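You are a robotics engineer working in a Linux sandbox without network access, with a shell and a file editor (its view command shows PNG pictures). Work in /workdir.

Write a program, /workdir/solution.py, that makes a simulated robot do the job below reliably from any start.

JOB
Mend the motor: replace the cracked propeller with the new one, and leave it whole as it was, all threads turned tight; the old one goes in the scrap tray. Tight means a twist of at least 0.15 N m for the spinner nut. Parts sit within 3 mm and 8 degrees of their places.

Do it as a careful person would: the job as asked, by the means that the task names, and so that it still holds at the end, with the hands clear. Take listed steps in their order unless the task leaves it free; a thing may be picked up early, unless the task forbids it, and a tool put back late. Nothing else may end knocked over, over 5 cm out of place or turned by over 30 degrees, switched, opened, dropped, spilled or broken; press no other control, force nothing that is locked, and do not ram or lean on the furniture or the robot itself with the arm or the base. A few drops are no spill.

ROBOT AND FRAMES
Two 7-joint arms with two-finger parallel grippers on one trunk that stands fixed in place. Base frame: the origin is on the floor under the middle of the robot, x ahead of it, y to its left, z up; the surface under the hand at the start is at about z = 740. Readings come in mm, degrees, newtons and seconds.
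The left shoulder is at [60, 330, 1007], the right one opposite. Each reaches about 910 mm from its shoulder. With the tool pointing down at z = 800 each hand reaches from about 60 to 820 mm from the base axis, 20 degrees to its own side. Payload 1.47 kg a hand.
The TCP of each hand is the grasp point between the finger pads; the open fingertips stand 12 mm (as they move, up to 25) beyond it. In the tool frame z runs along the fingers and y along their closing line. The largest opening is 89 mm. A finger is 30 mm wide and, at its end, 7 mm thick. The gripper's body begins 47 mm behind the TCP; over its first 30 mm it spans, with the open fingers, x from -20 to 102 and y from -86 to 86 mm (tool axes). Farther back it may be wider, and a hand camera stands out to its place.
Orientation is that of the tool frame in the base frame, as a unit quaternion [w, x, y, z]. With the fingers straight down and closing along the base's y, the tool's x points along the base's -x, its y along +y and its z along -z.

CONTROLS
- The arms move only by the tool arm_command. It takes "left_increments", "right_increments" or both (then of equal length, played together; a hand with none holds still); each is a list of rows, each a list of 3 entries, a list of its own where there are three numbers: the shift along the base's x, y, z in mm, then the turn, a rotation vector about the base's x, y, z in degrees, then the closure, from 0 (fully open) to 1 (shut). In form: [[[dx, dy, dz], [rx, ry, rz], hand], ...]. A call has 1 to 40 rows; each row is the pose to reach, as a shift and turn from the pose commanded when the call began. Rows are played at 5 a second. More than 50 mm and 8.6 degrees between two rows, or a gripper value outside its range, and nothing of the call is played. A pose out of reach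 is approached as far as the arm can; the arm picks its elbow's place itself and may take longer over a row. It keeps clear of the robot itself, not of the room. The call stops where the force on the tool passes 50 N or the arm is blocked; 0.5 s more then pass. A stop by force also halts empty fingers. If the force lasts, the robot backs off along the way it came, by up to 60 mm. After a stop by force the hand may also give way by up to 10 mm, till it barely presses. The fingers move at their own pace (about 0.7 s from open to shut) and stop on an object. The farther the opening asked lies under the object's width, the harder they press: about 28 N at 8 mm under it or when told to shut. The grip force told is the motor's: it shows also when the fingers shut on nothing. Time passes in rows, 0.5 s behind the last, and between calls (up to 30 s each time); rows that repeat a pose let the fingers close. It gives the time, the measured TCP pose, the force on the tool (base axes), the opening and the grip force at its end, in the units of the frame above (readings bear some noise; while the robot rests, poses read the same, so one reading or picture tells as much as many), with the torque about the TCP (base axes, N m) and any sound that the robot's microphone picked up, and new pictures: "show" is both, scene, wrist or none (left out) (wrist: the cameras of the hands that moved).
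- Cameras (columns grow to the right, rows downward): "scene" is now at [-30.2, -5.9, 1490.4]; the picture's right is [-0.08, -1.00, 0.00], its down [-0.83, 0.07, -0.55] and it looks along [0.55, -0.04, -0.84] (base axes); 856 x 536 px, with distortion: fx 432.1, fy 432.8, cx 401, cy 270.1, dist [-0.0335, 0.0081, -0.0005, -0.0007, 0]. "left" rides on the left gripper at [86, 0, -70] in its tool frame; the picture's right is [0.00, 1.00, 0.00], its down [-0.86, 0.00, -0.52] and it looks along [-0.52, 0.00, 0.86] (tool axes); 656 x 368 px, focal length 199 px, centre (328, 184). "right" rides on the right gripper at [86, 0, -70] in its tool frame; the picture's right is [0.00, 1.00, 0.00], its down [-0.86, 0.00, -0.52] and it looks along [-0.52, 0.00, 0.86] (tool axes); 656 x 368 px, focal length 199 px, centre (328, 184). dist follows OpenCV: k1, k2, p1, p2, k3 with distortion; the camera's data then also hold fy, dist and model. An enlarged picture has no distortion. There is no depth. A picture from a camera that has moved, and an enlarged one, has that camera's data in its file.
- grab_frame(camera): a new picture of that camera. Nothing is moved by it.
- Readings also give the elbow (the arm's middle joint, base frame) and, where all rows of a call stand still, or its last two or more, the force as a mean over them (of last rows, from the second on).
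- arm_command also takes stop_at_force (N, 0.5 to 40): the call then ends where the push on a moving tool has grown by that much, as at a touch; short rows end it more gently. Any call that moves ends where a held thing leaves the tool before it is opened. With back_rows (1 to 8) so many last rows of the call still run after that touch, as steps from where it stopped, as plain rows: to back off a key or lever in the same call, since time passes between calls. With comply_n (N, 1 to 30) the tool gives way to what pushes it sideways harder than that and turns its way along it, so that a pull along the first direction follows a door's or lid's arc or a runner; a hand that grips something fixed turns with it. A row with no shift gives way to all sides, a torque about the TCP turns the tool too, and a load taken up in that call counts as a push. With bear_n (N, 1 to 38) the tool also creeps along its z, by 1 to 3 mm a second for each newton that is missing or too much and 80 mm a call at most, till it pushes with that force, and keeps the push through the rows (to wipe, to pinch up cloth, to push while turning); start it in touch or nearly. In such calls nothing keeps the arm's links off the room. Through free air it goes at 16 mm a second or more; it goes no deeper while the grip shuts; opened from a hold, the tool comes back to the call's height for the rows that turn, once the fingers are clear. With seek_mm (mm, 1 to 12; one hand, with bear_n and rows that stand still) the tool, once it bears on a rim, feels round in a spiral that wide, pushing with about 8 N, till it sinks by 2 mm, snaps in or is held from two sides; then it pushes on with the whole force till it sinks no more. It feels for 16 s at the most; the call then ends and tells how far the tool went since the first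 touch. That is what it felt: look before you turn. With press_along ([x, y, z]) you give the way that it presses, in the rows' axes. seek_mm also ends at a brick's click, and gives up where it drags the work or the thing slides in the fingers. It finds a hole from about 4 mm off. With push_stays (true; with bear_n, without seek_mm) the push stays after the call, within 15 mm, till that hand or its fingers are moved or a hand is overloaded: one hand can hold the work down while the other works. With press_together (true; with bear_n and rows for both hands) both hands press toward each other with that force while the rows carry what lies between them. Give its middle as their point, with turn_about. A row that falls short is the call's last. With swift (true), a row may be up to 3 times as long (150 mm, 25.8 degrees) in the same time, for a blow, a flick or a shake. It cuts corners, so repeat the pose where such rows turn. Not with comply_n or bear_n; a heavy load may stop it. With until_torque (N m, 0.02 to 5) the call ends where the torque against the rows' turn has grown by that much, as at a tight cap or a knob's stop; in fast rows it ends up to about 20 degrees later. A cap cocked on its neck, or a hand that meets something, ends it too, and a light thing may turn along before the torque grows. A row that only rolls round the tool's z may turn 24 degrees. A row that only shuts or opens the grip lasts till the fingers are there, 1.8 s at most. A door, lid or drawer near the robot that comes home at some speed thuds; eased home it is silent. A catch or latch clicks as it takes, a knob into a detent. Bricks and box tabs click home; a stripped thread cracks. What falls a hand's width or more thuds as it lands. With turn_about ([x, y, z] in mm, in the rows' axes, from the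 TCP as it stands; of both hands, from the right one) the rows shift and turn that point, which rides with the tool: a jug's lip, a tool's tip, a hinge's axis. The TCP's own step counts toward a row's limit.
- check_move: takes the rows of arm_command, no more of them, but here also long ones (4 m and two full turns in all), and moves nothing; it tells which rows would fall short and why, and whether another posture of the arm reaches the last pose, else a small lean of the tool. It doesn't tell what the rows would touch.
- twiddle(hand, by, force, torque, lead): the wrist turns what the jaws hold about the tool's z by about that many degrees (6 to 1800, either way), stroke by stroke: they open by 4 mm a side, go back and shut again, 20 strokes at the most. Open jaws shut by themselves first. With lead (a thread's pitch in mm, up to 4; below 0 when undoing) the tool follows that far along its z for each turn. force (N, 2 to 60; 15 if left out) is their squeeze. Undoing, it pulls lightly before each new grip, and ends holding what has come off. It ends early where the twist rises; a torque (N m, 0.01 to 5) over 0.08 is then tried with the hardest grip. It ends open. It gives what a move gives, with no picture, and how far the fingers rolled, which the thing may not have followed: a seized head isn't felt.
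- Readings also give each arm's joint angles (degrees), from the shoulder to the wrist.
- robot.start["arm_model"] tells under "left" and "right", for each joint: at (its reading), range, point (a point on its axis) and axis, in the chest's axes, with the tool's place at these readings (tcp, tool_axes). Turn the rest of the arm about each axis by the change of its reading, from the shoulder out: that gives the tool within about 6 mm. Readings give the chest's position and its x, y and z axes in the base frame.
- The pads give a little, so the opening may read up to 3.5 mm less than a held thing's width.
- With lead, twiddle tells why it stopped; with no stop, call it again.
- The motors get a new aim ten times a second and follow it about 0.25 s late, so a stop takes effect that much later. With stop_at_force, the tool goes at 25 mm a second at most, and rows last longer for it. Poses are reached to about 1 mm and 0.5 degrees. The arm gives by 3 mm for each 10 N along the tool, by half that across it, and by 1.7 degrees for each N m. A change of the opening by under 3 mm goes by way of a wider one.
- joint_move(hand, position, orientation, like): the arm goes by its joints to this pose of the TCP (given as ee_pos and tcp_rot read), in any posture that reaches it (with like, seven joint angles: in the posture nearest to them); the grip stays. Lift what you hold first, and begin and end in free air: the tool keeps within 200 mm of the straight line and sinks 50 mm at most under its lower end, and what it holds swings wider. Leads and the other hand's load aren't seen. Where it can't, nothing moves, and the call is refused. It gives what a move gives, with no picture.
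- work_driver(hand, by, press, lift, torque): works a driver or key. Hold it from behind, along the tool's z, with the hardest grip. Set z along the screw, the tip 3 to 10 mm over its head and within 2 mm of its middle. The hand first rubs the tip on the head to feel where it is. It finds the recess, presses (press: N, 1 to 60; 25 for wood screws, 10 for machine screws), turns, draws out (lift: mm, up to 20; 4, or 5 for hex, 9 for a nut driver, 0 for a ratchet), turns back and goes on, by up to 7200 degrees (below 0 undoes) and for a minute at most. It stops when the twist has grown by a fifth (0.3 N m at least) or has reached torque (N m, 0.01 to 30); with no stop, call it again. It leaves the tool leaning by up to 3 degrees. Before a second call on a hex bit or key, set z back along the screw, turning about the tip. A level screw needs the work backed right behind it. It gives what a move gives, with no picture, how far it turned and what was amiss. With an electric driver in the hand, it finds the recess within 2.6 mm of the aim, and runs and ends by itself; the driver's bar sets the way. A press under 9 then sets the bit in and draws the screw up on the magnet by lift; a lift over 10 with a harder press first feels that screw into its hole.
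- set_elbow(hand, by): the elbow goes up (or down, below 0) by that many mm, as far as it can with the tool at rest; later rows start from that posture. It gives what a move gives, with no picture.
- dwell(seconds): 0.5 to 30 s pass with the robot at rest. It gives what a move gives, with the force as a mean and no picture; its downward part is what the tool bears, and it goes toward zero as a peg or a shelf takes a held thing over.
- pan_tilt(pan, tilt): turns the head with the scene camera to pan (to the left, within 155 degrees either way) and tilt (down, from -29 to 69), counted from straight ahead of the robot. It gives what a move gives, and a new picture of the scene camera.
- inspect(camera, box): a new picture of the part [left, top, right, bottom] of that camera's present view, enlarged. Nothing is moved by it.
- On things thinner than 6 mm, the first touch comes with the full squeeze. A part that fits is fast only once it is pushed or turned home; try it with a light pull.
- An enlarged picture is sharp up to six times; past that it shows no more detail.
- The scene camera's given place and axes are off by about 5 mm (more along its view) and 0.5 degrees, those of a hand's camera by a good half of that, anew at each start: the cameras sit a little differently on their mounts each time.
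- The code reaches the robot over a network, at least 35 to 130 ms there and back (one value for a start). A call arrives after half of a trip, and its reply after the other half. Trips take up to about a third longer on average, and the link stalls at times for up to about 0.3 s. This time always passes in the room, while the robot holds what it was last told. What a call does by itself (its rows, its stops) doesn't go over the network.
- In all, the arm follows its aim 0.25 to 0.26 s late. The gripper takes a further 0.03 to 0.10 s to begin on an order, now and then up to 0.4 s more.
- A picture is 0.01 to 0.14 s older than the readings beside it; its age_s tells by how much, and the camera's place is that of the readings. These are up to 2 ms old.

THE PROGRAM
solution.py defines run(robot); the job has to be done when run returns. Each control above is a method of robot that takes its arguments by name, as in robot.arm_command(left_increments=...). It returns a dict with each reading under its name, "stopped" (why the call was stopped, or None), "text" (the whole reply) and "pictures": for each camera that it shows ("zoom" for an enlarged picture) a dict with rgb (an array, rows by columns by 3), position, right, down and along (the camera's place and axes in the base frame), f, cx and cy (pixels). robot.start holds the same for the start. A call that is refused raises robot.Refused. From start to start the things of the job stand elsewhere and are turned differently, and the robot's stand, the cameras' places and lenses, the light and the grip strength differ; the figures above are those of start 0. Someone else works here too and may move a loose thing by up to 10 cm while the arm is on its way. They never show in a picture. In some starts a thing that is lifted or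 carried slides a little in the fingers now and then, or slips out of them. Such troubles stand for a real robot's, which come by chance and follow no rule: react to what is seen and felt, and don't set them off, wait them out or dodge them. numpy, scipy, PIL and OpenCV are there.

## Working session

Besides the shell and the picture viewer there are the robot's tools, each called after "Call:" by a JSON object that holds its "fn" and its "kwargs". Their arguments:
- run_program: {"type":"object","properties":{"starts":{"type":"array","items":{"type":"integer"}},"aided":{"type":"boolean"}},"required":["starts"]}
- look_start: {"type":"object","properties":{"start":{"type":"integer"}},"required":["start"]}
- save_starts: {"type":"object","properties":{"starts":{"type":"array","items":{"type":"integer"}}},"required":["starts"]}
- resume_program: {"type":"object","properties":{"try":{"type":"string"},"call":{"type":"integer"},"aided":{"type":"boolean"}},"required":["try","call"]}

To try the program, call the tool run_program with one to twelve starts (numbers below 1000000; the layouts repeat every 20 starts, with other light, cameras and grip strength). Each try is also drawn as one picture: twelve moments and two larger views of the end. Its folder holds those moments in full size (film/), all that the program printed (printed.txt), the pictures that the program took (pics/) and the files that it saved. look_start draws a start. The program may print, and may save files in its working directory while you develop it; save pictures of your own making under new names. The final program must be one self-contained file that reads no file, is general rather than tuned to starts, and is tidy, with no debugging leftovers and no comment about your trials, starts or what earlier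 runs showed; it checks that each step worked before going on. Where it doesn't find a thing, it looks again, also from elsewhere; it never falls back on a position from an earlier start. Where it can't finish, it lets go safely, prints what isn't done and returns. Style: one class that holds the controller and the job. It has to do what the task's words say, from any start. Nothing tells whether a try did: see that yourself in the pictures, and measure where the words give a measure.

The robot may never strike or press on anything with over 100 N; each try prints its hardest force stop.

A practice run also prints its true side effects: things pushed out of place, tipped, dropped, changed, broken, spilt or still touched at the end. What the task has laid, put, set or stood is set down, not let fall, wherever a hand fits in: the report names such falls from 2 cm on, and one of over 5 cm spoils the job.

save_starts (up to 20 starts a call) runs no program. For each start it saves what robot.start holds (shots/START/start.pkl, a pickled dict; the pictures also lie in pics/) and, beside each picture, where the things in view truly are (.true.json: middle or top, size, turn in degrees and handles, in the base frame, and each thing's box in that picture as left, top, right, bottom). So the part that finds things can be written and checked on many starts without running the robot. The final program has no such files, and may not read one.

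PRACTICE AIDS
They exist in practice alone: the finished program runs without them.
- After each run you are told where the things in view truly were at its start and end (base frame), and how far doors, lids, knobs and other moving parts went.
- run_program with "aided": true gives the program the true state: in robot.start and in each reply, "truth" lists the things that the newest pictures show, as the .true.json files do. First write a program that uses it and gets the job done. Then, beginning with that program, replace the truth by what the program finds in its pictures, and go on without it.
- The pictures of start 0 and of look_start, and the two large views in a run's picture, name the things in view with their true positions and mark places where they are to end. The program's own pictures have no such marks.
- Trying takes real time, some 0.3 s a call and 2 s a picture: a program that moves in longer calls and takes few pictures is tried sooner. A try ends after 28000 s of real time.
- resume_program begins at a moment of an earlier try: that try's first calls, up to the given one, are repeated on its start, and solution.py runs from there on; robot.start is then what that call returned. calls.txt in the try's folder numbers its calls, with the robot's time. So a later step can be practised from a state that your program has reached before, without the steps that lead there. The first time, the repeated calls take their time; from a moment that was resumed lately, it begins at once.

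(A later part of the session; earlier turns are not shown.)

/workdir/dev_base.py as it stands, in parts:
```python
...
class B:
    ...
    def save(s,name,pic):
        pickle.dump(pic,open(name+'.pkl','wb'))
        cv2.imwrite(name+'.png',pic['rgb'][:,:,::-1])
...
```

Call:
{"fn": "run_program", "kwargs": {"starts": [2010,2011,2012,2013,2014,2015,2016,2017,2018,2019]}}

```text
start 2010: the program ran to its end; ended at 554 s after 144 calls; force stops 0; side effects: none; picture: runs/039_start2010/film.png
truly, at the start (base frame, mm): new propeller middle [323.0, 150.0, 746.0], turned -149.0 degrees; spinner nut middle [415.0, -20.0, 822.0], turned -90.0 degrees; cracked propeller middle [415.0, -20.0, 800.0], turned -90.0 degrees; scrap top [385.0, -195.0, 744.0], turned -90.0 degrees; scrap tray middle [385.0, -195.0, 752.0], turned -90.0 degrees; plywood rib middle [430.0, -359.0, 763.0], turned -90.0 degrees; plywood rib middle [430.0, -385.0, 763.0], turned -90.0 degrees; end rib middle [430.0, -411.0, 763.0], turned -90.0 degrees; plywood rib middle [430.0, -437.0, 763.0], turned -90.0 degrees; plywood rib middle [430.0, -463.0, 763.0], turned -90.0 degrees; plywood rib middle [430.0, -489.0, 763.0], turned -90.0 degrees; gear cover middle [470.0, 335.0, 751.0], turned -90.0 degrees; servo wheel middle [385.0, 350.0, 745.0], turned -90.0 degrees; end rib middle [430.0, -515.0, 763.0], turned -90.0 degrees; plywood rib middle [430.0, -541.0, 763.0], turned -90.0 degrees; leaflet middle [727.0, -14.0, 873.0], turned -78.0 degrees
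truly, at the end (base frame, mm): new propeller middle [415.0, -20.0, 800.0], turned -90.0 degrees; spinner nut middle [415.0, -20.0, 822.0], turned -109.0 degrees; cracked propeller middle [383.0, -194.0, 750.0], turned -175.0 degrees; scrap top [385.0, -195.0, 744.0], turned -90.0 degrees; plywood rib middle [430.0, -541.0, 763.0], turned -90.0 degrees; end rib middle [430.0, -515.0, 763.0], turned -90.0 degrees; plywood rib middle [430.0, -489.0, 763.0], turned -90.0 degrees; plywood rib middle [430.0, -463.0, 763.0], turned -90.0 degrees; plywood rib middle [430.0, -437.0, 763.0], turned -90.0 degrees; end rib middle [430.0, -411.0, 763.0], turned -90.0 degrees; plywood rib middle [430.0, -385.0, 763.0], turned -90.0 degrees; plywood rib middle [430.0, -359.0, 763.0], turned -90.0 degrees; servo wheel middle [385.0, 350.0, 745.0], turned -90.0 degrees; leaflet middle [664.0, 470.0, 873.0], turned -90.0 degrees
The motor is mended.

start 2011: the program ran to its end; ended at 565 s after 145 calls; force stops 0; side effects: none; picture: runs/039_start2011/film.png
truly, at the start (base frame, mm): new propeller middle [519.0, 318.0, 746.0], turned 13.0 degrees; spinner nut middle [515.0, 80.0, 822.0], turned -90.0 degrees; cracked propeller middle [515.0, 80.0, 800.0], turned -90.0 degrees; scrap top [485.0, -95.0, 744.0], turned -90.0 degrees; servo wheel middle [485.0, 450.0, 745.0], turned -90.0 degrees; gear cover middle [570.0, 435.0, 751.0], turned -90.0 degrees; scrap tray middle [485.0, -95.0, 752.0], turned -90.0 degrees; plywood rib middle [530.0, -259.0, 763.0], turned -90.0 degrees; plywood rib middle [530.0, -285.0, 763.0], turned -90.0 degrees; end rib middle [530.0, -311.0, 763.0], turned -90.0 degrees
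truly, at the end (base frame, mm): new propeller middle [515.0, 80.0, 800.0], turned -89.0 degrees; spinner nut middle [515.0, 80.0, 822.0], turned -137.0 degrees; cracked propeller middle [485.0, -95.0, 750.0], turned 173.0 degrees; scrap top [485.0, -95.0, 744.0], turned -90.0 degrees; servo wheel middle [485.0, 450.0, 745.0], turned -90.0 degrees; plywood rib middle [530.0, -441.0, 763.0], turned -90.0 degrees; end rib middle [530.0, -415.0, 763.0], turned -90.0 degrees; plywood rib middle [530.0, -389.0, 763.0], turned -90.0 degrees; plywood rib middle [530.0, -363.0, 763.0], turned -90.0 degrees
The motor is mended.

start 2012: the program ran to its end; ended at 603 s after 177 calls; force stops 0; side effects: none; picture: runs/039_start2012/film.png
truly, at the start (base frame, mm): new propeller middle [390.0, 128.0, 746.0], turned -174.0 degrees; spinner nut middle [415.0, -70.0, 822.0], turned -90.0 degrees; cracked propeller middle [415.0, -70.0, 800.0], turned -90.0 degrees; scrap top [385.0, -245.0, 744.0], turned -90.0 degrees; scrap tray middle [385.0, -245.0, 752.0], turned -90.0 degrees; plywood rib middle [430.0, -409.0, 763.0], turned -90.0 degrees; plywood rib middle [430.0, -435.0, 763.0], turned -90.0 degrees; gear cover middle [470.0, 285.0, 751.0], turned -90.0 degrees; servo wheel middle [385.0, 300.0, 745.0], turned -90.0 degrees; end rib middle [430.0, -461.0, 763.0], turned -90.0 degrees; leaflet middle [715.0, -135.0, 873.0], turned -88.0 degrees; plywood rib middle [430.0, -487.0, 763.0], turned -90.0 degrees; plywood rib middle [430.0, -513.0, 763.0], turned -90.0 degrees; plywood rib middle [430.0, -539.0, 763.0], turned -90.0 degrees
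truly, at the end (base frame, mm): new propeller middle [415.0, -70.0, 800.0], turned 92.0 degrees; spinner nut middle [415.0, -70.0, 822.0], turned -107.0 degrees; cracked propeller middle [384.0, -246.0, 750.0], turned -177.0 degrees; scrap top [385.0, -245.0, 744.0], turned -90.0 degrees; plywood rib middle [430.0, -591.0, 763.0], turned -90.0 degrees; end rib middle [430.0, -565.0, 763.0], turned -90.0 degrees; plywood rib middle [430.0, -539.0, 763.0], turned -90.0 degrees; plywood rib middle [430.0, -513.0, 763.0], turned -90.0 degrees; plywood rib middle [430.0, -487.0, 763.0], turned -90.0 degrees; end rib middle [430.0, -461.0, 763.0], turned -90.0 degrees; plywood rib middle [430.0, -435.0, 763.0], turned -90.0 degrees; plywood rib middle [430.0, -409.0, 763.0], turned -90.0 degrees
Setback: the new propeller slipped out of the fingers
The motor is mended.

start 2013: the program ran to its end; ended at 591 s after 182 calls; force stops 0; side effects: none; picture: runs/039_start2013/film.png
truly, at the start (base frame, mm): new propeller middle [440.0, -164.0, 746.0], turned 177.0 degrees; spinner nut middle [415.0, -70.0, 822.0], turned -90.0 degrees; cracked propeller middle [415.0, -70.0, 800.0], turned -90.0 degrees; scrap top [385.0, -245.0, 744.0], turned -90.0 degrees; leaflet middle [666.0, -92.0, 873.0], turned -89.0 degrees; plywood rib middle [430.0, -409.0, 763.0], turned -90.0 degrees; plywood rib middle [430.0, -435.0, 763.0], turned -90.0 degrees; end rib middle [430.0, -461.0, 763.0], turned -90.0 degrees; plywood rib middle [430.0, -487.0, 763.0], turned -90.0 degrees; scrap tray middle [385.0, -245.0, 752.0], turned -90.0 degrees; plywood rib middle [430.0, -513.0, 763.0], turned -90.0 degrees; plywood rib middle [430.0, -539.0, 763.0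], turned -90.0 degrees; end rib middle [430.0, -565.0, 763.0], turned -90.0 degrees; gear cover middle [470.0, 285.0, 751.0], turned -90.0 degrees; plywood rib middle [430.0, -591.0, 763.0], turned -90.0 degrees; servo wheel middle [385.0, 300.0, 745.0], turned -90.0 degrees
truly, at the end (base frame, mm): new propeller middle [415.0, -70.0, 800.0], turned 90.0 degrees; spinner nut middle [415.0, -70.0, 822.0], turned -108.0 degrees; cracked propeller middle [384.0, -244.0, 750.0], turned 178.0 degrees; scrap top [385.0, -245.0, 744.0], turned -90.0 degrees; plywood rib middle [430.0, -591.0, 763.0], turned -90.0 degrees; end rib middle [430.0, -565.0, 763.0], turned -90.0 degrees; plywood rib middle [430.0, -539.0, 763.0], turned -90.0 degrees; plywood rib middle [430.0, -513.0, 763.0], turned -90.0 degrees; plywood rib middle [430.0, -487.0, 763.0], turned -90.0 degrees; end rib middle [430.0, -461.0, 763.0], turned -90.0 degrees; plywood rib middle [430.0, -435.0, 763.0], turned -90.0 degrees; plywood rib middle [430.0, -409.0, 763.0], turned -90.0 degrees
The motor is mended.

start 2014: the program ran to its end; ended at 633 s after 204 calls; force stops 0; side effects: none; picture: runs/039_start2014/film.png
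truly, at the start (base frame, mm): new propeller middle [371.0, -32.0, 746.0], turned 84.0 degrees; spinner nut middle [515.0, -70.0, 822.0], turned -90.0 degrees; cracked propeller middle [515.0, -70.0, 800.0], turned -90.0 degrees; scrap top [485.0, -245.0, 744.0], turned -90.0 degrees; servo wheel middle [485.0, 300.0, 745.0], turned -90.0 degrees; gear cover middle [570.0, 285.0, 751.0], turned -90.0 degrees; scrap tray middle [485.0, -245.0, 752.0], turned -90.0 degrees; plywood rib middle [530.0, -409.0, 763.0], turned -90.0 degrees; plywood rib middle [530.0, -435.0, 763.0], turned -90.0 degrees; end rib middle [530.0, -461.0, 763.0], turned -90.0 degrees; plywood rib middle [530.0, -487.0, 763.0], turned -90.0 degrees; leaflet middle [787.0, -106.0, 873.0], turned -92.0 degrees; plywood rib middle [530.0, -513.0, 763.0], turned -90.0 degrees
truly, at the end (base frame, mm): new propeller middle [515.0, -70.0, 800.0], turned 90.0 degrees; spinner nut middle [515.0, -70.0, 822.0], turned -134.0 degrees; cracked propeller middle [483.0, -244.0, 750.0], turned 175.0 degrees; scrap top [485.0, -245.0, 744.0], turned -90.0 degrees; plywood rib middle [530.0, -591.0, 763.0], turned -90.0 degrees; end rib middle [530.0, -565.0, 763.0], turned -90.0 degrees; plywood rib middle [530.0, -539.0, 763.0], turned -90.0 degrees; plywood rib middle [530.0, -513.0, 763.0], turned -90.0 degrees; plywood rib middle [530.0, -487.0, 763.0], turned -90.0 degrees; end rib middle [530.0, -461.0, 763.0], turned -90.0 degrees; plywood rib middle [530.0, -435.0, 763.0], turned -90.0 degrees; plywood rib middle [530.0, -409.0, 763.0], turned -90.0 degrees
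Setback: the nut slipped out of the fingers
The motor is mended.

start 2015: the program ran to its end; ended at 548 s after 143 calls; force stops 0; side effects: none; picture: runs/039_start2015/film.png
truly, at the start (base frame, mm): new propeller middle [349.0, 61.0, 746.0], turned 48.0 degrees; spinner nut middle [415.0, -120.0, 822.0], turned -90.0 degrees; cracked propeller middle [415.0, -120.0, 800.0], turned -90.0 degrees; scrap top [385.0, -295.0, 744.0], turned -90.0 degrees; gear cover middle [470.0, 235.0, 751.0], turned -90.0 degrees; servo wheel middle [385.0, 250.0, 745.0], turned -90.0 degrees; scrap tray middle [385.0, -295.0, 752.0], turned -90.0 degrees; leaflet middle [637.0, -186.0, 873.0], turned -95.0 degrees; plywood rib middle [430.0, -459.0, 763.0], turned -90.0 degrees; plywood rib middle [430.0, -485.0, 763.0], turned -90.0 degrees; leaflet middle [664.0, 370.0, 873.0], turned -90.0 degrees; end rib middle [430.0, -511.0, 763.0], turned -90.0 degrees; plywood rib middle [430.0, -537.0, 763.0], turned -90.0 degrees; plywood rib middle [430.0, -563.0, 763.0], turned -90.0 degrees
truly, at the end (base frame, mm): new propeller middle [415.0, -120.0, 800.0], turned 90.0 degrees; spinner nut middle [415.0, -120.0, 822.0], turned 42.0 degrees; cracked propeller middle [384.0, -295.0, 750.0], turned -178.0 degrees; scrap top [385.0, -295.0, 744.0], turned -90.0 degrees; plywood rib middle [430.0, -589.0, 763.0], turned -90.0 degrees; plywood rib middle [430.0, -563.0, 763.0], turned -90.0 degrees; end rib middle [430.0, -615.0, 763.0], turned -90.0 degrees; plywood rib middle [430.0, -537.0, 763.0], turned -90.0 degrees; plywood rib middle [430.0, -641.0, 763.0], turned -90.0 degrees; end rib middle [430.0, -511.0, 763.0], turned -90.0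 degrees; plywood rib middle [430.0, -485.0, 763.0], turned -90.0 degrees; plywood rib middle [430.0, -459.0, 763.0], turned -90.0 degrees
The motor is mended.

start 2016: the program ran to its end; ended at 603 s after 170 calls; force stops 0; side effects: none; picture: runs/039_start2016/film.png
truly, at the start (base frame, mm): new propeller middle [304.0, 197.0, 746.0], turned -161.0 degrees; spinner nut middle [415.0, 30.0, 822.0], turned -90.0 degrees; cracked propeller middle [415.0, 30.0, 800.0], turned -90.0 degrees; scrap top [323.0, 17.0, 744.0], turned 177.0 degrees; leaflet middle [576.0, -15.0, 873.0], turned -90.0 degrees; plywood rib middle [430.0, -309.0, 763.0], turned -90.0 degrees; plywood rib middle [430.0, -335.0, 763.0], turned -90.0 degrees; end rib middle [430.0, -361.0, 763.0], turned -90.0 degrees; gear cover middle [470.0, 385.0, 751.0], turned -90.0 degrees; servo wheel middle [385.0, 400.0, 745.0], turned -90.0 degrees; scrap tray middle [323.0, 17.0, 752.0], turned 177.0 degrees; plywood rib middle [430.0, -387.0, 763.0], turned -90.0 degrees; plywood rib middle [430.0, -413.0, 763.0], turned -90.0 degrees; plywood rib middle [430.0, -439.0, 763.0], turned -90.0 degrees; end rib middle [430.0, -465.0, 763.0], turned -90.0 degrees; plywood rib middle [430.0, -491.0, 763.0], turned -90.0 degrees
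truly, at the end (base frame, mm): new propeller middle [414.0, 30.0, 800.0], turned -90.0 degrees; spinner nut middle [415.0, 30.0, 822.0], turned -100.0 degrees; cracked propeller middle [322.0, 19.0, 750.0], turned -90.0 degrees; scrap top [323.0, 17.0, 744.0], turned 177.0 degrees; plywood rib middle [430.0, -491.0, 763.0], turned -90.0 degrees; end rib middle [430.0, -465.0, 763.0], turned -90.0 degrees; plywood rib middle [430.0, -439.0, 763.0], turned -90.0 degrees; plywood rib middle [430.0, -413.0, 763.0], turned -90.0 degrees; plywood rib middle [430.0, -387.0, 763.0], turned -90.0 degrees; servo wheel middle [385.0, 400.0, 745.0], turned -90.0 degrees; end rib middle [430.0, -361.0, 763.0], turned -90.0 degrees; gear cover middle [470.0, 385.0, 751.0], turned -90.0 degrees; plywood rib middle [430.0, -335.0, 763.0], turned -90.0 degrees; leaflet middle [663.0, 520.0, 873.0], turned -90.0 degrees; plywood rib middle [430.0, -309.0, 763.0], turned -90.0 degrees
The motor is mended.

start 2017: the program ran to its end; ended at 572 s after 151 calls; force stops 0; side effects: none; picture: runs/039_start2017/film.png
truly, at the start (base frame, mm): new propeller middle [396.0, 44.0, 746.0], turned 86.0 degrees; spinner nut middle [515.0, -20.0, 822.0], turned -90.0 degrees; cracked propeller middle [515.0, -20.0, 800.0], turned -90.0 degrees; scrap top [485.0, -195.0, 744.0], turned -90.0 degrees; scrap tray middle [485.0, -195.0, 752.0], turned -90.0 degrees; servo wheel middle [485.0, 350.0, 745.0], turned -90.0 degrees; plywood rib middle [530.0, -359.0, 763.0], turned -90.0 degrees; gear cover middle [570.0, 335.0, 751.0], turned -90.0 degrees; plywood rib middle [530.0, -385.0, 763.0], turned -90.0 degrees; end rib middle [530.0, -411.0, 763.0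], turned -90.0 degrees; plywood rib middle [530.0, -437.0, 763.0], turned -90.0 degrees; plywood rib middle [530.0, -463.0, 763.0], turned -90.0 degrees; plywood rib middle [530.0, -489.0, 763.0], turned -90.0 degrees; end rib middle [530.0, -515.0, 763.0], turned -90.0 degrees
truly, at the end (base frame, mm): new propeller middle [515.0, -19.0, 800.0], turned 90.0 degrees; spinner nut middle [515.0, -20.0, 822.0], turned 178.0 degrees; cracked propeller middle [486.0, -194.0, 750.0], turned 178.0 degrees; scrap top [485.0, -195.0, 744.0], turned -90.0 degrees; plywood rib middle [530.0, -541.0, 763.0], turned -90.0 degrees; end rib middle [530.0, -515.0, 763.0], turned -90.0 degrees; plywood rib middle [530.0, -489.0, 763.0], turned -90.0 degrees; plywood rib middle [530.0, -463.0, 763.0], turned -90.0 degrees; plywood rib middle [530.0, -437.0, 763.0], turned -90.0 degrees; end rib middle [530.0, -411.0, 763.0], turned -90.0 degrees; plywood rib middle [530.0, -385.0, 763.0], turned -90.0 degrees
The motor is mended.

start 2018: the program ran to its end; ended at 559 s after 148 calls; force stops 0; side effects: none; picture: runs/039_start2018/film.png
truly, at the start (base frame, mm): new propeller middle [447.0, 199.0, 746.0], turned -10.0 degrees; spinner nut middle [415.0, -20.0, 822.0], turned -90.0 degrees; cracked propeller middle [415.0, -20.0, 800.0], turned -90.0 degrees; scrap top [385.0, -195.0, 744.0], turned -90.0 degrees; gear cover middle [470.0, 335.0, 751.0], turned -90.0 degrees; servo wheel middle [385.0, 350.0, 745.0], turned -90.0 degrees; scrap tray middle [385.0, -195.0, 752.0], turned -90.0 degrees; plywood rib middle [430.0, -359.0, 763.0], turned -90.0 degrees; plywood rib middle [430.0, -385.0, 763.0], turned -90.0 degrees; leaflet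 middle [674.0, -96.0, 873.0], turned -101.0 degrees; leaflet middle [664.0, 470.0, 873.0], turned -90.0 degrees; end rib middle [430.0, -411.0, 763.0], turned -90.0 degrees; plywood rib middle [430.0, -437.0, 763.0], turned -90.0 degrees; plywood rib middle [430.0, -463.0, 763.0], turned -90.0 degrees; plywood rib middle [430.0, -489.0, 763.0], turned -90.0 degrees; end rib middle [430.0, -515.0, 763.0], turned -90.0 degrees
truly, at the end (base frame, mm): new propeller middle [415.0, -19.0, 800.0], turned -90.0 degrees; spinner nut middle [415.0, -20.0, 822.0], turned -140.0 degrees; cracked propeller middle [384.0, -194.0, 750.0], turned 178.0 degrees; scrap top [385.0, -195.0, 744.0], turned -90.0 degrees; plywood rib middle [430.0, -541.0, 763.0], turned -90.0 degrees; end rib middle [430.0, -515.0, 763.0], turned -90.0 degrees; plywood rib middle [430.0, -489.0, 763.0], turned -90.0 degrees; plywood rib middle [430.0, -463.0, 763.0], turned -90.0 degrees; plywood rib middle [430.0, -437.0, 763.0], turned -90.0 degrees; end rib middle [430.0, -411.0, 763.0], turned -90.0 degrees; plywood rib middle [430.0, -385.0, 763.0], turned -90.0 degrees; plywood rib middle [430.0, -359.0, 763.0], turned -90.0 degrees; servo wheel middle [385.0, 350.0, 745.0], turned -90.0 degrees; leaflet middle [664.0, 470.0, 873.0], turned -90.0 degrees
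The motor is mended.

start 2019: the program ran to its end; ended at 551 s after 150 calls; force stops 0; side effects: none; picture: runs/039_start2019/film.png
truly, at the start (base frame, mm): new propeller middle [456.0, 159.0, 746.0], turned -143.0 degrees; spinner nut middle [565.0, 30.0, 822.0], turned -90.0 degrees; cracked propeller middle [565.0, 30.0, 800.0], turned -90.0 degrees; scrap top [535.0, -145.0, 744.0], turned -90.0 degrees; scrap tray middle [535.0, -145.0, 752.0], turned -90.0 degrees; servo wheel middle [535.0, 400.0, 745.0], turned -90.0 degrees; plywood rib middle [580.0, -309.0, 763.0], turned -90.0 degrees; plywood rib middle [580.0, -335.0, 763.0], turned -90.0 degrees; gear cover middle [620.0, 385.0, 751.0], turned -90.0 degrees; end rib middle [580.0, -361.0, 763.0], turned -90.0 degrees
truly, at the end (base frame, mm): new propeller middle [565.0, 30.0, 800.0], turned -90.0 degrees; spinner nut middle [565.0, 30.0, 822.0], turned -109.0 degrees; cracked propeller middle [532.0, -144.0, 750.0], turned 175.0 degrees; scrap top [535.0, -145.0, 744.0], turned -90.0 degrees; plywood rib middle [580.0, -491.0, 763.0], turned -90.0 degrees; end rib middle [580.0, -465.0, 763.0], turned -90.0 degrees; plywood rib middle [580.0, -439.0, 763.0], turned -90.0 degrees
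The motor is mended.
```

Call:
{"fn": "run_program", "kwargs": {"starts": [2020,2021,2022,2023,2024,2025,2026,2027,2028,2029]}}

```text
start 2020: the program ran to its end; ended at 541 s after 144 calls; force stops 0; side effects: none; picture: runs/040_start2020/film.png
truly, at the start (base frame, mm): new propeller middle [425.0, 166.0, 746.0], turned 122.0 degrees; spinner nut middle [465.0, -20.0, 822.0], turned -90.0 degrees; cracked propeller middle [465.0, -20.0, 800.0], turned -90.0 degrees; scrap top [435.0, -195.0, 744.0], turned -90.0 degrees; scrap tray middle [435.0, -195.0, 752.0], turned -90.0 degrees; plywood rib middle [480.0, -359.0, 763.0], turned -90.0 degrees; plywood rib middle [480.0, -385.0, 763.0], turned -90.0 degrees; end rib middle [480.0, -411.0, 763.0], turned -90.0 degrees; plywood rib middle [480.0, -437.0, 763.0], turned -90.0 degrees; plywood rib middle [480.0, -463.0, 763.0], turned -90.0 degrees; servo wheel middle [435.0, 350.0, 745.0], turned -90.0 degrees; gear cover middle [520.0, 335.0, 751.0], turned -90.0 degrees; plywood rib middle [480.0, -489.0, 763.0], turned -90.0 degrees; end rib middle [480.0, -515.0, 763.0], turned -90.0 degrees; leaflet middle [771.0, -78.0, 873.0], turned -102.0 degrees
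truly, at the end (base frame, mm): new propeller middle [464.0, -19.0, 800.0], turned 88.0 degrees; spinner nut middle [465.0, -20.0, 822.0], turned -110.0 degrees; cracked propeller middle [439.0, -193.0, 750.0], turned -178.0 degrees; scrap top [435.0, -195.0, 744.0], turned -90.0 degrees; plywood rib middle [480.0, -541.0, 763.0], turned -90.0 degrees; end rib middle [480.0, -515.0, 763.0], turned -90.0 degrees; plywood rib middle [480.0, -489.0, 763.0], turned -90.0 degrees; plywood rib middle [480.0, -463.0, 763.0], turned -90.0 degrees; plywood rib middle [480.0, -437.0, 763.0], turned -90.0 degrees; end rib middle [480.0, -411.0, 763.0], turned -90.0 degrees; plywood rib middle [480.0, -385.0, 763.0], turned -90.0 degrees; plywood rib middle [480.0, -359.0, 763.0], turned -90.0 degrees; servo wheel middle [435.0, 350.0, 745.0], turned -90.0 degrees
The motor is mended.

start 2021: the program ran to its end; ended at 565 s after 166 calls; force stops 0; side effects: none; picture: runs/040_start2021/film.png
truly, at the start (base frame, mm): new propeller middle [476.0, 55.0, 746.0], turned 24.0 degrees; spinner nut middle [465.0, -70.0, 822.0], turned -90.0 degrees; cracked propeller middle [465.0, -70.0, 800.0], turned -90.0 degrees; scrap top [435.0, -245.0, 744.0], turned -90.0 degrees; gear cover middle [520.0, 285.0, 751.0], turned -90.0 degrees; servo wheel middle [435.0, 300.0, 745.0], turned -90.0 degrees; scrap tray middle [435.0, -245.0, 752.0], turned -90.0 degrees; plywood rib middle [480.0, -409.0, 763.0], turned -90.0 degrees; plywood rib middle [480.0, -435.0, 763.0], turned -90.0 degrees; end rib middle [480.0, -461.0, 763.0], turned -90.0 degrees; plywood rib middle [480.0, -487.0, 763.0], turned -90.0 degrees; leaflet middle [730.0, -180.0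, 873.0], turned -76.0 degrees; plywood rib middle [480.0, -513.0, 763.0], turned -90.0 degrees; plywood rib middle [480.0, -539.0, 763.0], turned -90.0 degrees
truly, at the end (base frame, mm): new propeller middle [465.0, -69.0, 800.0], turned 90.0 degrees; spinner nut middle [465.0, -70.0, 822.0], turned -109.0 degrees; cracked propeller middle [437.0, -243.0, 750.0], turned -175.0 degrees; scrap top [435.0, -245.0, 744.0], turned -90.0 degrees; plywood rib middle [480.0, -591.0, 763.0], turned -90.0 degrees; end rib middle [480.0, -565.0, 763.0], turned -90.0 degrees; plywood rib middle [480.0, -539.0, 763.0], turned -90.0 degrees; plywood rib middle [480.0, -513.0, 763.0], turned -90.0 degrees; plywood rib middle [480.0, -487.0, 763.0], turned -90.0 degrees; end rib middle [480.0, -461.0, 763.0], turned -90.0 degrees; plywood rib middle [480.0, -435.0, 763.0], turned -90.0 degrees; plywood rib middle [480.0, -409.0, 763.0], turned -90.0 degrees
The motor is mended.

start 2022: the program ran to its end; ended at 581 s after 167 calls; force stops 0; side effects: none; picture: runs/040_start2022/film.png
truly, at the start (base frame, mm): new propeller middle [495.0, 246.0, 746.0], turned 21.0 degrees; spinner nut middle [465.0, 80.0, 822.0], turned -90.0 degrees; cracked propeller middle [465.0, 80.0, 800.0], turned -90.0 degrees; scrap top [435.0, -95.0, 744.0], turned -90.0 degrees; scrap tray middle [435.0, -95.0, 752.0], turned -90.0 degrees; servo wheel middle [435.0, 450.0, 745.0], turned -90.0 degrees; plywood rib middle [480.0, -259.0, 763.0], turned -90.0 degrees; gear cover middle [520.0, 435.0, 751.0], turned -90.0 degrees; plywood rib middle [480.0, -285.0, 763.0], turned -90.0 degrees; end rib middle [480.0, -311.0, 763.0], turned -90.0 degrees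; plywood rib middle [480.0, -337.0, 763.0], turned -90.0 degrees
truly, at the end (base frame, mm): new propeller middle [465.0, 80.0, 800.0], turned 90.0 degrees; spinner nut middle [465.0, 80.0, 822.0], turned -101.0 degrees; cracked propeller middle [436.0, -94.0, 750.0], turned 177.0 degrees; scrap top [435.0, -95.0, 744.0], turned -90.0 degrees; plywood rib middle [480.0, -441.0, 763.0], turned -90.0 degrees; servo wheel middle [435.0, 450.0, 745.0], turned -90.0 degrees; end rib middle [480.0, -415.0, 763.0], turned -90.0 degrees; plywood rib middle [480.0, -389.0, 763.0], turned -90.0 degrees; gear cover middle [520.0, 435.0, 751.0], turned -90.0 degrees; plywood rib middle [480.0, -363.0, 763.0], turned -90.0 degrees; plywood rib middle [480.0, -337.0, 763.0], turned -90.0 degrees
The motor is mended.

start 2023: the program ran to its end; ended at 646 s after 201 calls; force stops 0; side effects: none; picture: runs/040_start2023/film.png
truly, at the start (base frame, mm): new propeller middle [636.0, 132.0, 746.0], turned -94.0 degrees; spinner nut middle [515.0, -20.0, 822.0], turned -90.0 degrees; cracked propeller middle [515.0, -20.0, 800.0], turned -90.0 degrees; scrap top [485.0, -195.0, 744.0], turned -90.0 degrees; scrap tray middle [485.0, -195.0, 752.0], turned -90.0 degrees; plywood rib middle [530.0, -359.0, 763.0], turned -90.0 degrees; servo wheel middle [485.0, 350.0, 745.0], turned -90.0 degrees; plywood rib middle [530.0, -385.0, 763.0], turned -90.0 degrees; end rib middle [530.0, -411.0, 763.0], turned -90.0 degrees; gear cover middle [570.0, 335.0, 751.0], turned -90.0 degrees
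truly, at the end (base frame, mm): new propeller middle [515.0, -20.0, 800.0], turned -91.0 degrees; spinner nut middle [515.0, -20.0, 822.0], turned -91.0 degrees; cracked propeller middle [484.0, -195.0, 750.0], turned -176.0 degrees; scrap top [485.0, -195.0, 744.0], turned -90.0 degrees; plywood rib middle [530.0, -541.0, 763.0], turned -90.0 degrees; end rib middle [530.0, -515.0, 763.0], turned -90.0 degrees; plywood rib middle [530.0, -489.0, 763.0], turned -90.0 degrees; plywood rib middle [530.0, -463.0, 763.0], turned -90.0 degrees; plywood rib middle [530.0, -437.0, 763.0], turned -90.0 degrees; end rib middle [530.0, -411.0, 763.0], turned -90.0 degrees; plywood rib middle [530.0, -385.0, 763.0], turned -90.0 degrees
The motor is mended.

start 2024: the program ran to its end; ended at 603 s after 170 calls; force stops 0; side effects: none; picture: runs/040_start2024/film.png
truly, at the start (base frame, mm): new propeller middle [538.0, 166.0, 746.0], turned 159.0 degrees; spinner nut middle [515.0, -70.0, 822.0], turned -90.0 degrees; cracked propeller middle [515.0, -70.0, 800.0], turned -90.0 degrees; scrap top [485.0, -245.0, 744.0], turned -90.0 degrees; scrap tray middle [485.0, -245.0, 752.0], turned -90.0 degrees; servo wheel middle [485.0, 300.0, 745.0], turned -90.0 degrees; plywood rib middle [530.0, -409.0, 763.0], turned -90.0 degrees; gear cover middle [570.0, 285.0, 751.0], turned -90.0 degrees; plywood rib middle [530.0, -435.0, 763.0], turned -90.0 degrees; end rib middle [530.0, -461.0, 763.0], turned -90.0 degrees; plywood rib middle [530.0, -487.0, 763.0], turned -90.0 degrees; plywood rib middle [530.0, -513.0, 763.0], turned -90.0 degrees; leaflet middle [750.0, -131.0, 873.0], turned -98.0 degrees; plywood rib middle [530.0, -539.0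, 763.0], turned -90.0 degrees; end rib middle [530.0, -565.0, 763.0], turned -90.0 degrees
truly, at the end (base frame, mm): new propeller middle [515.0, -70.0, 800.0], turned 89.0 degrees; spinner nut middle [515.0, -70.0, 822.0], turned -48.0 degrees; cracked propeller middle [485.0, -244.0, 750.0], turned -177.0 degrees; scrap top [485.0, -245.0, 744.0], turned -90.0 degrees; plywood rib middle [530.0, -591.0, 763.0], turned -90.0 degrees; end rib middle [530.0, -565.0, 763.0], turned -90.0 degrees; plywood rib middle [530.0, -539.0, 763.0], turned -90.0 degrees; plywood rib middle [530.0, -513.0, 763.0], turned -90.0 degrees; plywood rib middle [530.0, -487.0, 763.0], turned -90.0 degrees; end rib middle [530.0, -461.0, 763.0], turned -90.0 degrees; plywood rib middle [530.0, -435.0, 763.0], turned -90.0 degrees; plywood rib middle [530.0, -409.0, 763.0], turned -90.0 degrees
The motor is mended.

start 2025: the program ran to its end; ended at 559 s after 155 calls; force stops 0; side effects: none; picture: runs/040_start2025/film.png
truly, at the start (base frame, mm): new propeller middle [368.0, 100.0, 746.0], turned 1.0 degrees; spinner nut middle [465.0, -20.0, 822.0], turned -90.0 degrees; cracked propeller middle [465.0, -20.0, 800.0], turned -90.0 degrees; scrap top [435.0, -195.0, 744.0], turned -90.0 degrees; scrap tray middle [435.0, -195.0, 752.0], turned -90.0 degrees; plywood rib middle [480.0, -359.0, 763.0], turned -90.0 degrees; plywood rib middle [480.0, -385.0, 763.0], turned -90.0 degrees; end rib middle [480.0, -411.0, 763.0], turned -90.0 degrees; plywood rib middle [480.0, -437.0, 763.0], turned -90.0 degrees; plywood rib middle [480.0, -463.0, 763.0], turned -90.0 degrees; leaflet middle [744.0, -52.0, 873.0], turned -106.0 degrees; servo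 wheel middle [435.0, 350.0, 745.0], turned -90.0 degrees; gear cover middle [520.0, 335.0, 751.0], turned -90.0 degrees; plywood rib middle [480.0, -489.0, 763.0], turned -90.0 degrees; end rib middle [480.0, -515.0, 763.0], turned -90.0 degrees
truly, at the end (base frame, mm): new propeller middle [465.0, -20.0, 800.0], turned -90.0 degrees; spinner nut middle [465.0, -20.0, 822.0], turned -109.0 degrees; cracked propeller middle [435.0, -194.0, 750.0], turned -178.0 degrees; scrap top [435.0, -195.0, 744.0], turned -90.0 degrees; plywood rib middle [480.0, -541.0, 763.0], turned -90.0 degrees; end rib middle [480.0, -515.0, 763.0], turned -90.0 degrees; plywood rib middle [480.0, -489.0, 763.0], turned -90.0 degrees; plywood rib middle [480.0, -463.0, 763.0], turned -90.0 degrees; plywood rib middle [480.0, -437.0, 763.0], turned -90.0 degrees; end rib middle [480.0, -411.0, 763.0], turned -90.0 degrees; plywood rib middle [480.0, -385.0, 763.0], turned -90.0 degrees; plywood rib middle [480.0, -359.0, 763.0], turned -90.0 degrees; servo wheel middle [435.0, 350.0, 745.0], turned -90.0 degrees
The motor is mended.

start 2026: the program ran to its end; ended at 551 s after 152 calls; force stops 0; side effects: none; picture: runs/040_start2026/film.png
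truly, at the start (base frame, mm): new propeller middle [565.0, 208.0, 746.0], turned 146.0 degrees; spinner nut middle [515.0, 30.0, 822.0], turned -90.0 degrees; cracked propeller middle [515.0, 30.0, 800.0], turned -90.0 degrees; scrap top [485.0, -145.0, 744.0], turned -90.0 degrees; scrap tray middle [485.0, -145.0, 752.0], turned -90.0 degrees; servo wheel middle [485.0, 400.0, 745.0], turned -90.0 degrees; gear cover middle [570.0, 385.0, 751.0], turned -90.0 degrees; plywood rib middle [530.0, -309.0, 763.0], turned -90.0 degrees; plywood rib middle [530.0, -335.0, 763.0], turned -90.0 degrees; end rib middle [530.0, -361.0, 763.0], turned -90.0 degrees; plywood rib middle [530.0, -387.0, 763.0], turned -90.0 degrees; plywood rib middle [530.0, -413.0, 763.0], turned -90.0 degrees; plywood rib middle [530.0, -439.0, 763.0], turned -90.0 degrees; leaflet middle [825.0, -29.0, 873.0], turned -101.0 degrees; leaflet middle [764.0, 520.0, 873.0], turned -90.0 degrees; end rib middle [530.0, -465.0, 763.0], turned -90.0 degrees
truly, at the end (base frame, mm): new propeller middle [515.0, 29.0, 800.0], turned 90.0 degrees; spinner nut middle [515.0, 30.0, 822.0], turned -92.0 degrees; cracked propeller middle [485.0, -146.0, 750.0], turned 178.0 degrees; scrap top [485.0, -145.0, 744.0], turned -90.0 degrees; plywood rib middle [530.0, -491.0, 763.0], turned -90.0 degrees; end rib middle [530.0, -465.0, 763.0], turned -90.0 degrees; plywood rib middle [530.0, -439.0, 763.0], turned -90.0 degrees; plywood rib middle [530.0, -413.0, 763.0], turned -90.0 degrees; servo wheel middle [485.0, 400.0, 745.0], turned -90.0 degrees; plywood rib middle [530.0, -387.0, 763.0], turned -90.0 degrees; end rib middle [530.0, -361.0, 763.0], turned -90.0 degrees
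The motor is mended.

start 2027: the program ran to its end; ended at 559 s after 163 calls; force stops 0; side effects: none; picture: runs/040_start2027/film.png
truly, at the start (base frame, mm): new propeller middle [483.0, -37.0, 746.0], turned -86.0 degrees; spinner nut middle [415.0, -20.0, 822.0], turned -90.0 degrees; cracked propeller middle [415.0, -20.0, 800.0], turned -90.0 degrees; scrap top [385.0, -195.0, 744.0], turned -90.0 degrees; plywood rib middle [430.0, -359.0, 763.0], turned -90.0 degrees; scrap tray middle [385.0, -195.0, 752.0], turned -90.0 degrees; plywood rib middle [430.0, -385.0, 763.0], turned -90.0 degrees; end rib middle [430.0, -411.0, 763.0], turned -90.0 degrees; plywood rib middle [430.0, -437.0, 763.0], turned -90.0 degrees; leaflet middle [623.0, -69.0, 873.0], turned -91.0 degrees; plywood rib middle [430.0, -463.0, 763.0], turned -90.0 degrees; gear cover middle [470.0, 335.0, 751.0], turned -90.0 degrees; servo wheel middle [385.0, 350.0, 745.0], turned -90.0 degrees; plywood rib middle [430.0, -489.0, 763.0], turned -90.0 degrees; end rib middle [430.0, -515.0, 763.0], turned -90.0 degrees
truly, at the end (base frame, mm): new propeller middle [415.0, -19.0, 800.0], turned -91.0 degrees; spinner nut middle [415.0, -20.0, 822.0], turned -110.0 degrees; cracked propeller middle [386.0, -194.0, 750.0], turned -174.0 degrees; scrap top [385.0, -195.0, 744.0], turned -90.0 degrees; plywood rib middle [430.0, -541.0, 763.0], turned -90.0 degrees; end rib middle [430.0, -515.0, 763.0], turned -90.0 degrees; plywood rib middle [430.0, -489.0, 763.0], turned -90.0 degrees; plywood rib middle [430.0, -463.0, 763.0], turned -90.0 degrees; plywood rib middle [430.0, -437.0, 763.0], turned -90.0 degrees; end rib middle [430.0, -411.0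, 763.0], turned -90.0 degrees; plywood rib middle [430.0, -385.0, 763.0], turned -90.0 degrees; plywood rib middle [430.0, -359.0, 763.0], turned -90.0 degrees; servo wheel middle [385.0, 350.0, 745.0], turned -90.0 degrees; leaflet middle [664.0, 470.0, 873.0], turned -90.0 degrees
The motor is mended.

start 2028: the program ran to its end; ended at 560 s after 152 calls; force stops 0; side effects: none; picture: runs/040_start2028/film.png
truly, at the start (base frame, mm): new propeller middle [561.0, 36.0, 746.0], turned 53.0 degrees; spinner nut middle [465.0, 30.0, 822.0], turned -90.0 degrees; cracked propeller middle [465.0, 30.0, 800.0], turned -90.0 degrees; scrap top [435.0, -145.0, 744.0], turned -90.0 degrees; plywood rib middle [480.0, -309.0, 763.0], turned -90.0 degrees; scrap tray middle [435.0, -145.0, 752.0], turned -90.0 degrees; plywood rib middle [480.0, -335.0, 763.0], turned -90.0 degrees; end rib middle [480.0, -361.0, 763.0], turned -90.0 degrees; plywood rib middle [480.0, -387.0, 763.0], turned -90.0 degrees; plywood rib middle [480.0, -413.0, 763.0], turned -90.0 degrees; plywood rib middle [480.0, -439.0, 763.0], turned -90.0 degrees; end rib middle [480.0, -465.0, 763.0], turned -90.0 degrees; gear cover middle [520.0, 385.0, 751.0], turned -90.0 degrees; servo wheel middle [435.0, 400.0, 745.0], turned -90.0 degrees; plywood rib middle [480.0, -491.0, 763.0], turned -90.0 degrees; leaflet middle [740.0, -13.0, 873.0], turned -91.0 degrees
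truly, at the end (base frame, mm): new propeller middle [465.0, 30.0, 800.0], turned 91.0 degrees; spinner nut middle [465.0, 30.0, 822.0], turned -137.0 degrees; cracked propeller middle [435.0, -143.0, 750.0], turned -178.0 degrees; scrap top [435.0, -145.0, 744.0], turned -90.0 degrees; plywood rib middle [480.0, -491.0, 763.0], turned -90.0 degrees; end rib middle [480.0, -465.0, 763.0], turned -90.0 degrees; plywood rib middle [480.0, -439.0, 763.0], turned -90.0 degrees; plywood rib middle [480.0, -413.0, 763.0], turned -90.0 degrees; plywood rib middle [480.0, -387.0, 763.0], turned -90.0 degrees; servo wheel middle [435.0, 400.0, 745.0], turned -90.0 degrees; end rib middle [480.0, -361.0, 763.0], turned -90.0 degrees; plywood rib middle [480.0, -335.0, 763.0], turned -90.0 degrees; gear cover middle [520.0, 385.0, 751.0], turned -90.0 degrees
The motor is mended.

start 2029: the program ran to its end; ended at 592 s after 176 calls; force stops 0; side effects: none; picture: runs/040_start2029/film.png
truly, at the start (base frame, mm): new propeller middle [418.0, -149.0, 746.0], turned 139.0 degrees; spinner nut middle [515.0, -120.0, 822.0], turned -90.0 degrees; cracked propeller middle [515.0, -120.0, 800.0], turned -90.0 degrees; scrap top [485.0, -295.0, 744.0], turned -90.0 degrees; plywood rib middle [530.0, -459.0, 763.0], turned -90.0 degrees; plywood rib middle [530.0, -485.0, 763.0], turned -90.0 degrees; end rib middle [530.0, -511.0, 763.0], turned -90.0 degrees; plywood rib middle [530.0, -537.0, 763.0], turned -90.0 degrees; plywood rib middle [530.0, -563.0, 763.0], turned -90.0 degrees; scrap tray middle [485.0, -295.0, 752.0], turned -90.0 degrees; servo wheel middle [485.0, 250.0, 745.0], turned -90.0 degrees; plywood rib middle [530.0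, -589.0, 763.0], turned -90.0 degrees; gear cover middle [570.0, 235.0, 751.0], turned -90.0 degrees; end rib middle [530.0, -615.0, 763.0], turned -90.0 degrees; plywood rib middle [530.0, -641.0, 763.0], turned -90.0 degrees; leaflet middle [802.0, -199.0, 873.0], turned -98.0 degrees
truly, at the end (base frame, mm): new propeller middle [515.0, -119.0, 800.0], turned 89.0 degrees; spinner nut middle [515.0, -120.0, 822.0], turned -60.0 degrees; cracked propeller middle [489.0, -294.0, 750.0], turned 178.0 degrees; scrap top [485.0, -295.0, 744.0], turned -90.0 degrees; plywood rib middle [530.0, -589.0, 763.0], turned -90.0 degrees; plywood rib middle [530.0, -563.0, 763.0], turned -90.0 degrees; end rib middle [530.0, -615.0, 763.0], turned -90.0 degrees; plywood rib middle [530.0, -537.0, 763.0], turned -90.0 degrees; plywood rib middle [530.0, -641.0, 763.0], turned -90.0 degrees; end rib middle [530.0, -511.0, 763.0], turned -90.0 degrees; plywood rib middle [530.0, -485.0, 763.0], turned -90.0 degrees; plywood rib middle [530.0, -459.0, 763.0], turned -90.0 degrees
Setback: the nut slipped out of the fingers
The motor is mended.
```

```bash
cd /workdir && md5sum solution.py runs/039_start2010/solution.py runs/040_start2029/solution.py && grep -H Setback runs/039_*/printed.txt runs/040_*/printed.txt; python3 - <<'E'
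from PIL import Image, ImageDraw
import glob
ims=[]
for d in sorted(glob.glob('runs/039_start*')+glob.glob('runs/040_start*')):
    f=sorted(glob.glob(d+'/film/*.png'))[-1]
    im=Image.open(f).convert('RGB')
    w,h=im.size
    im=im.crop((int(w*.2),int(h*.22),int(w*.74),int(h*.76))).resize((384,240),Image.LANCZOS)
    ImageDraw.Draw(im).text((4,4),d[-4:],fill=(255,255,0),stroke_width=2,stroke_fill=(0,0,0))
    ims.append(im)
W=Image.new('RGB',(384*4,240*5))
for i,im in enumerate(ims): W.paste(im,(384*(i%4),240*(i//4)))
W.save('tmp/ends_final.png')
E
```

```text
48a7e3be5488a9a20e8bb7965d35316d  solution.py
48a7e3be5488a9a20e8bb7965d35316d  runs/039_start2010/solution.py
48a7e3be5488a9a20e8bb7965d35316d  runs/040_start2029/solution.py
runs/039_start2012/printed.txt:Setback: the new propeller slipped out of the fingers
runs/039_start2014/printed.txt:Setback: the nut slipped out of the fingers
runs/040_start2029/printed.txt:Setback: the nut slipped out of the fingers
```

View /workdir/tmp/ends_final.png

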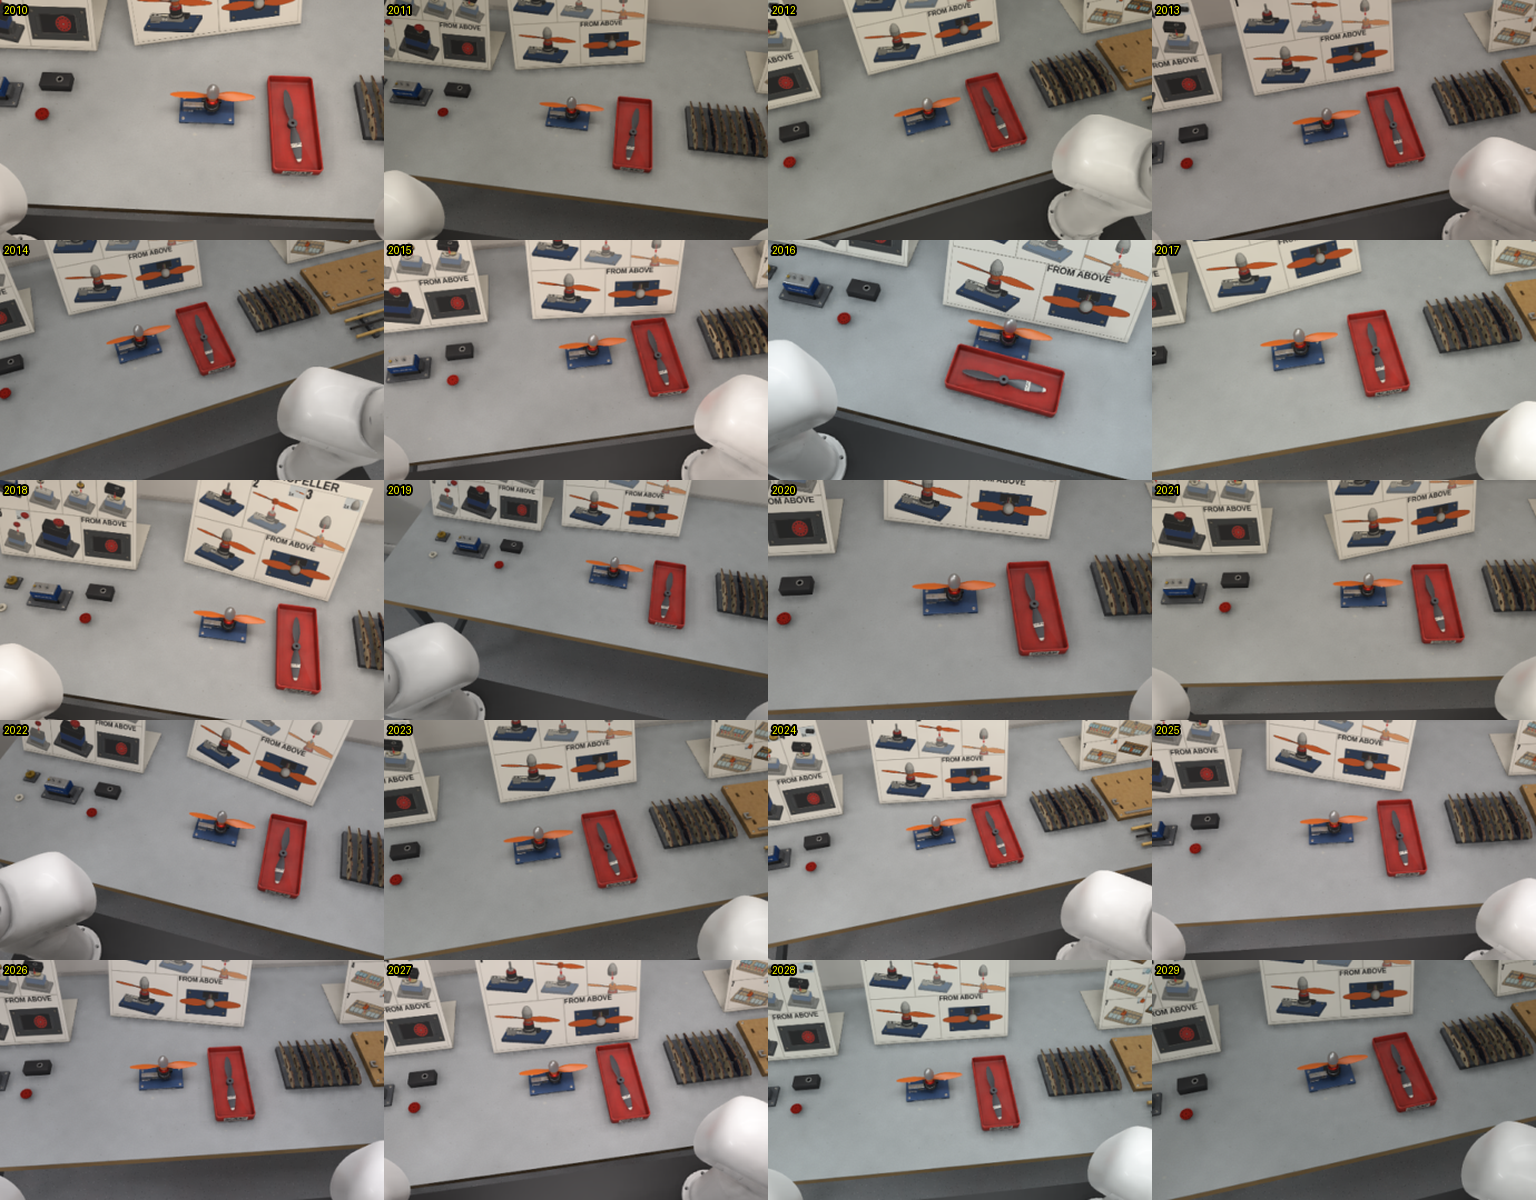

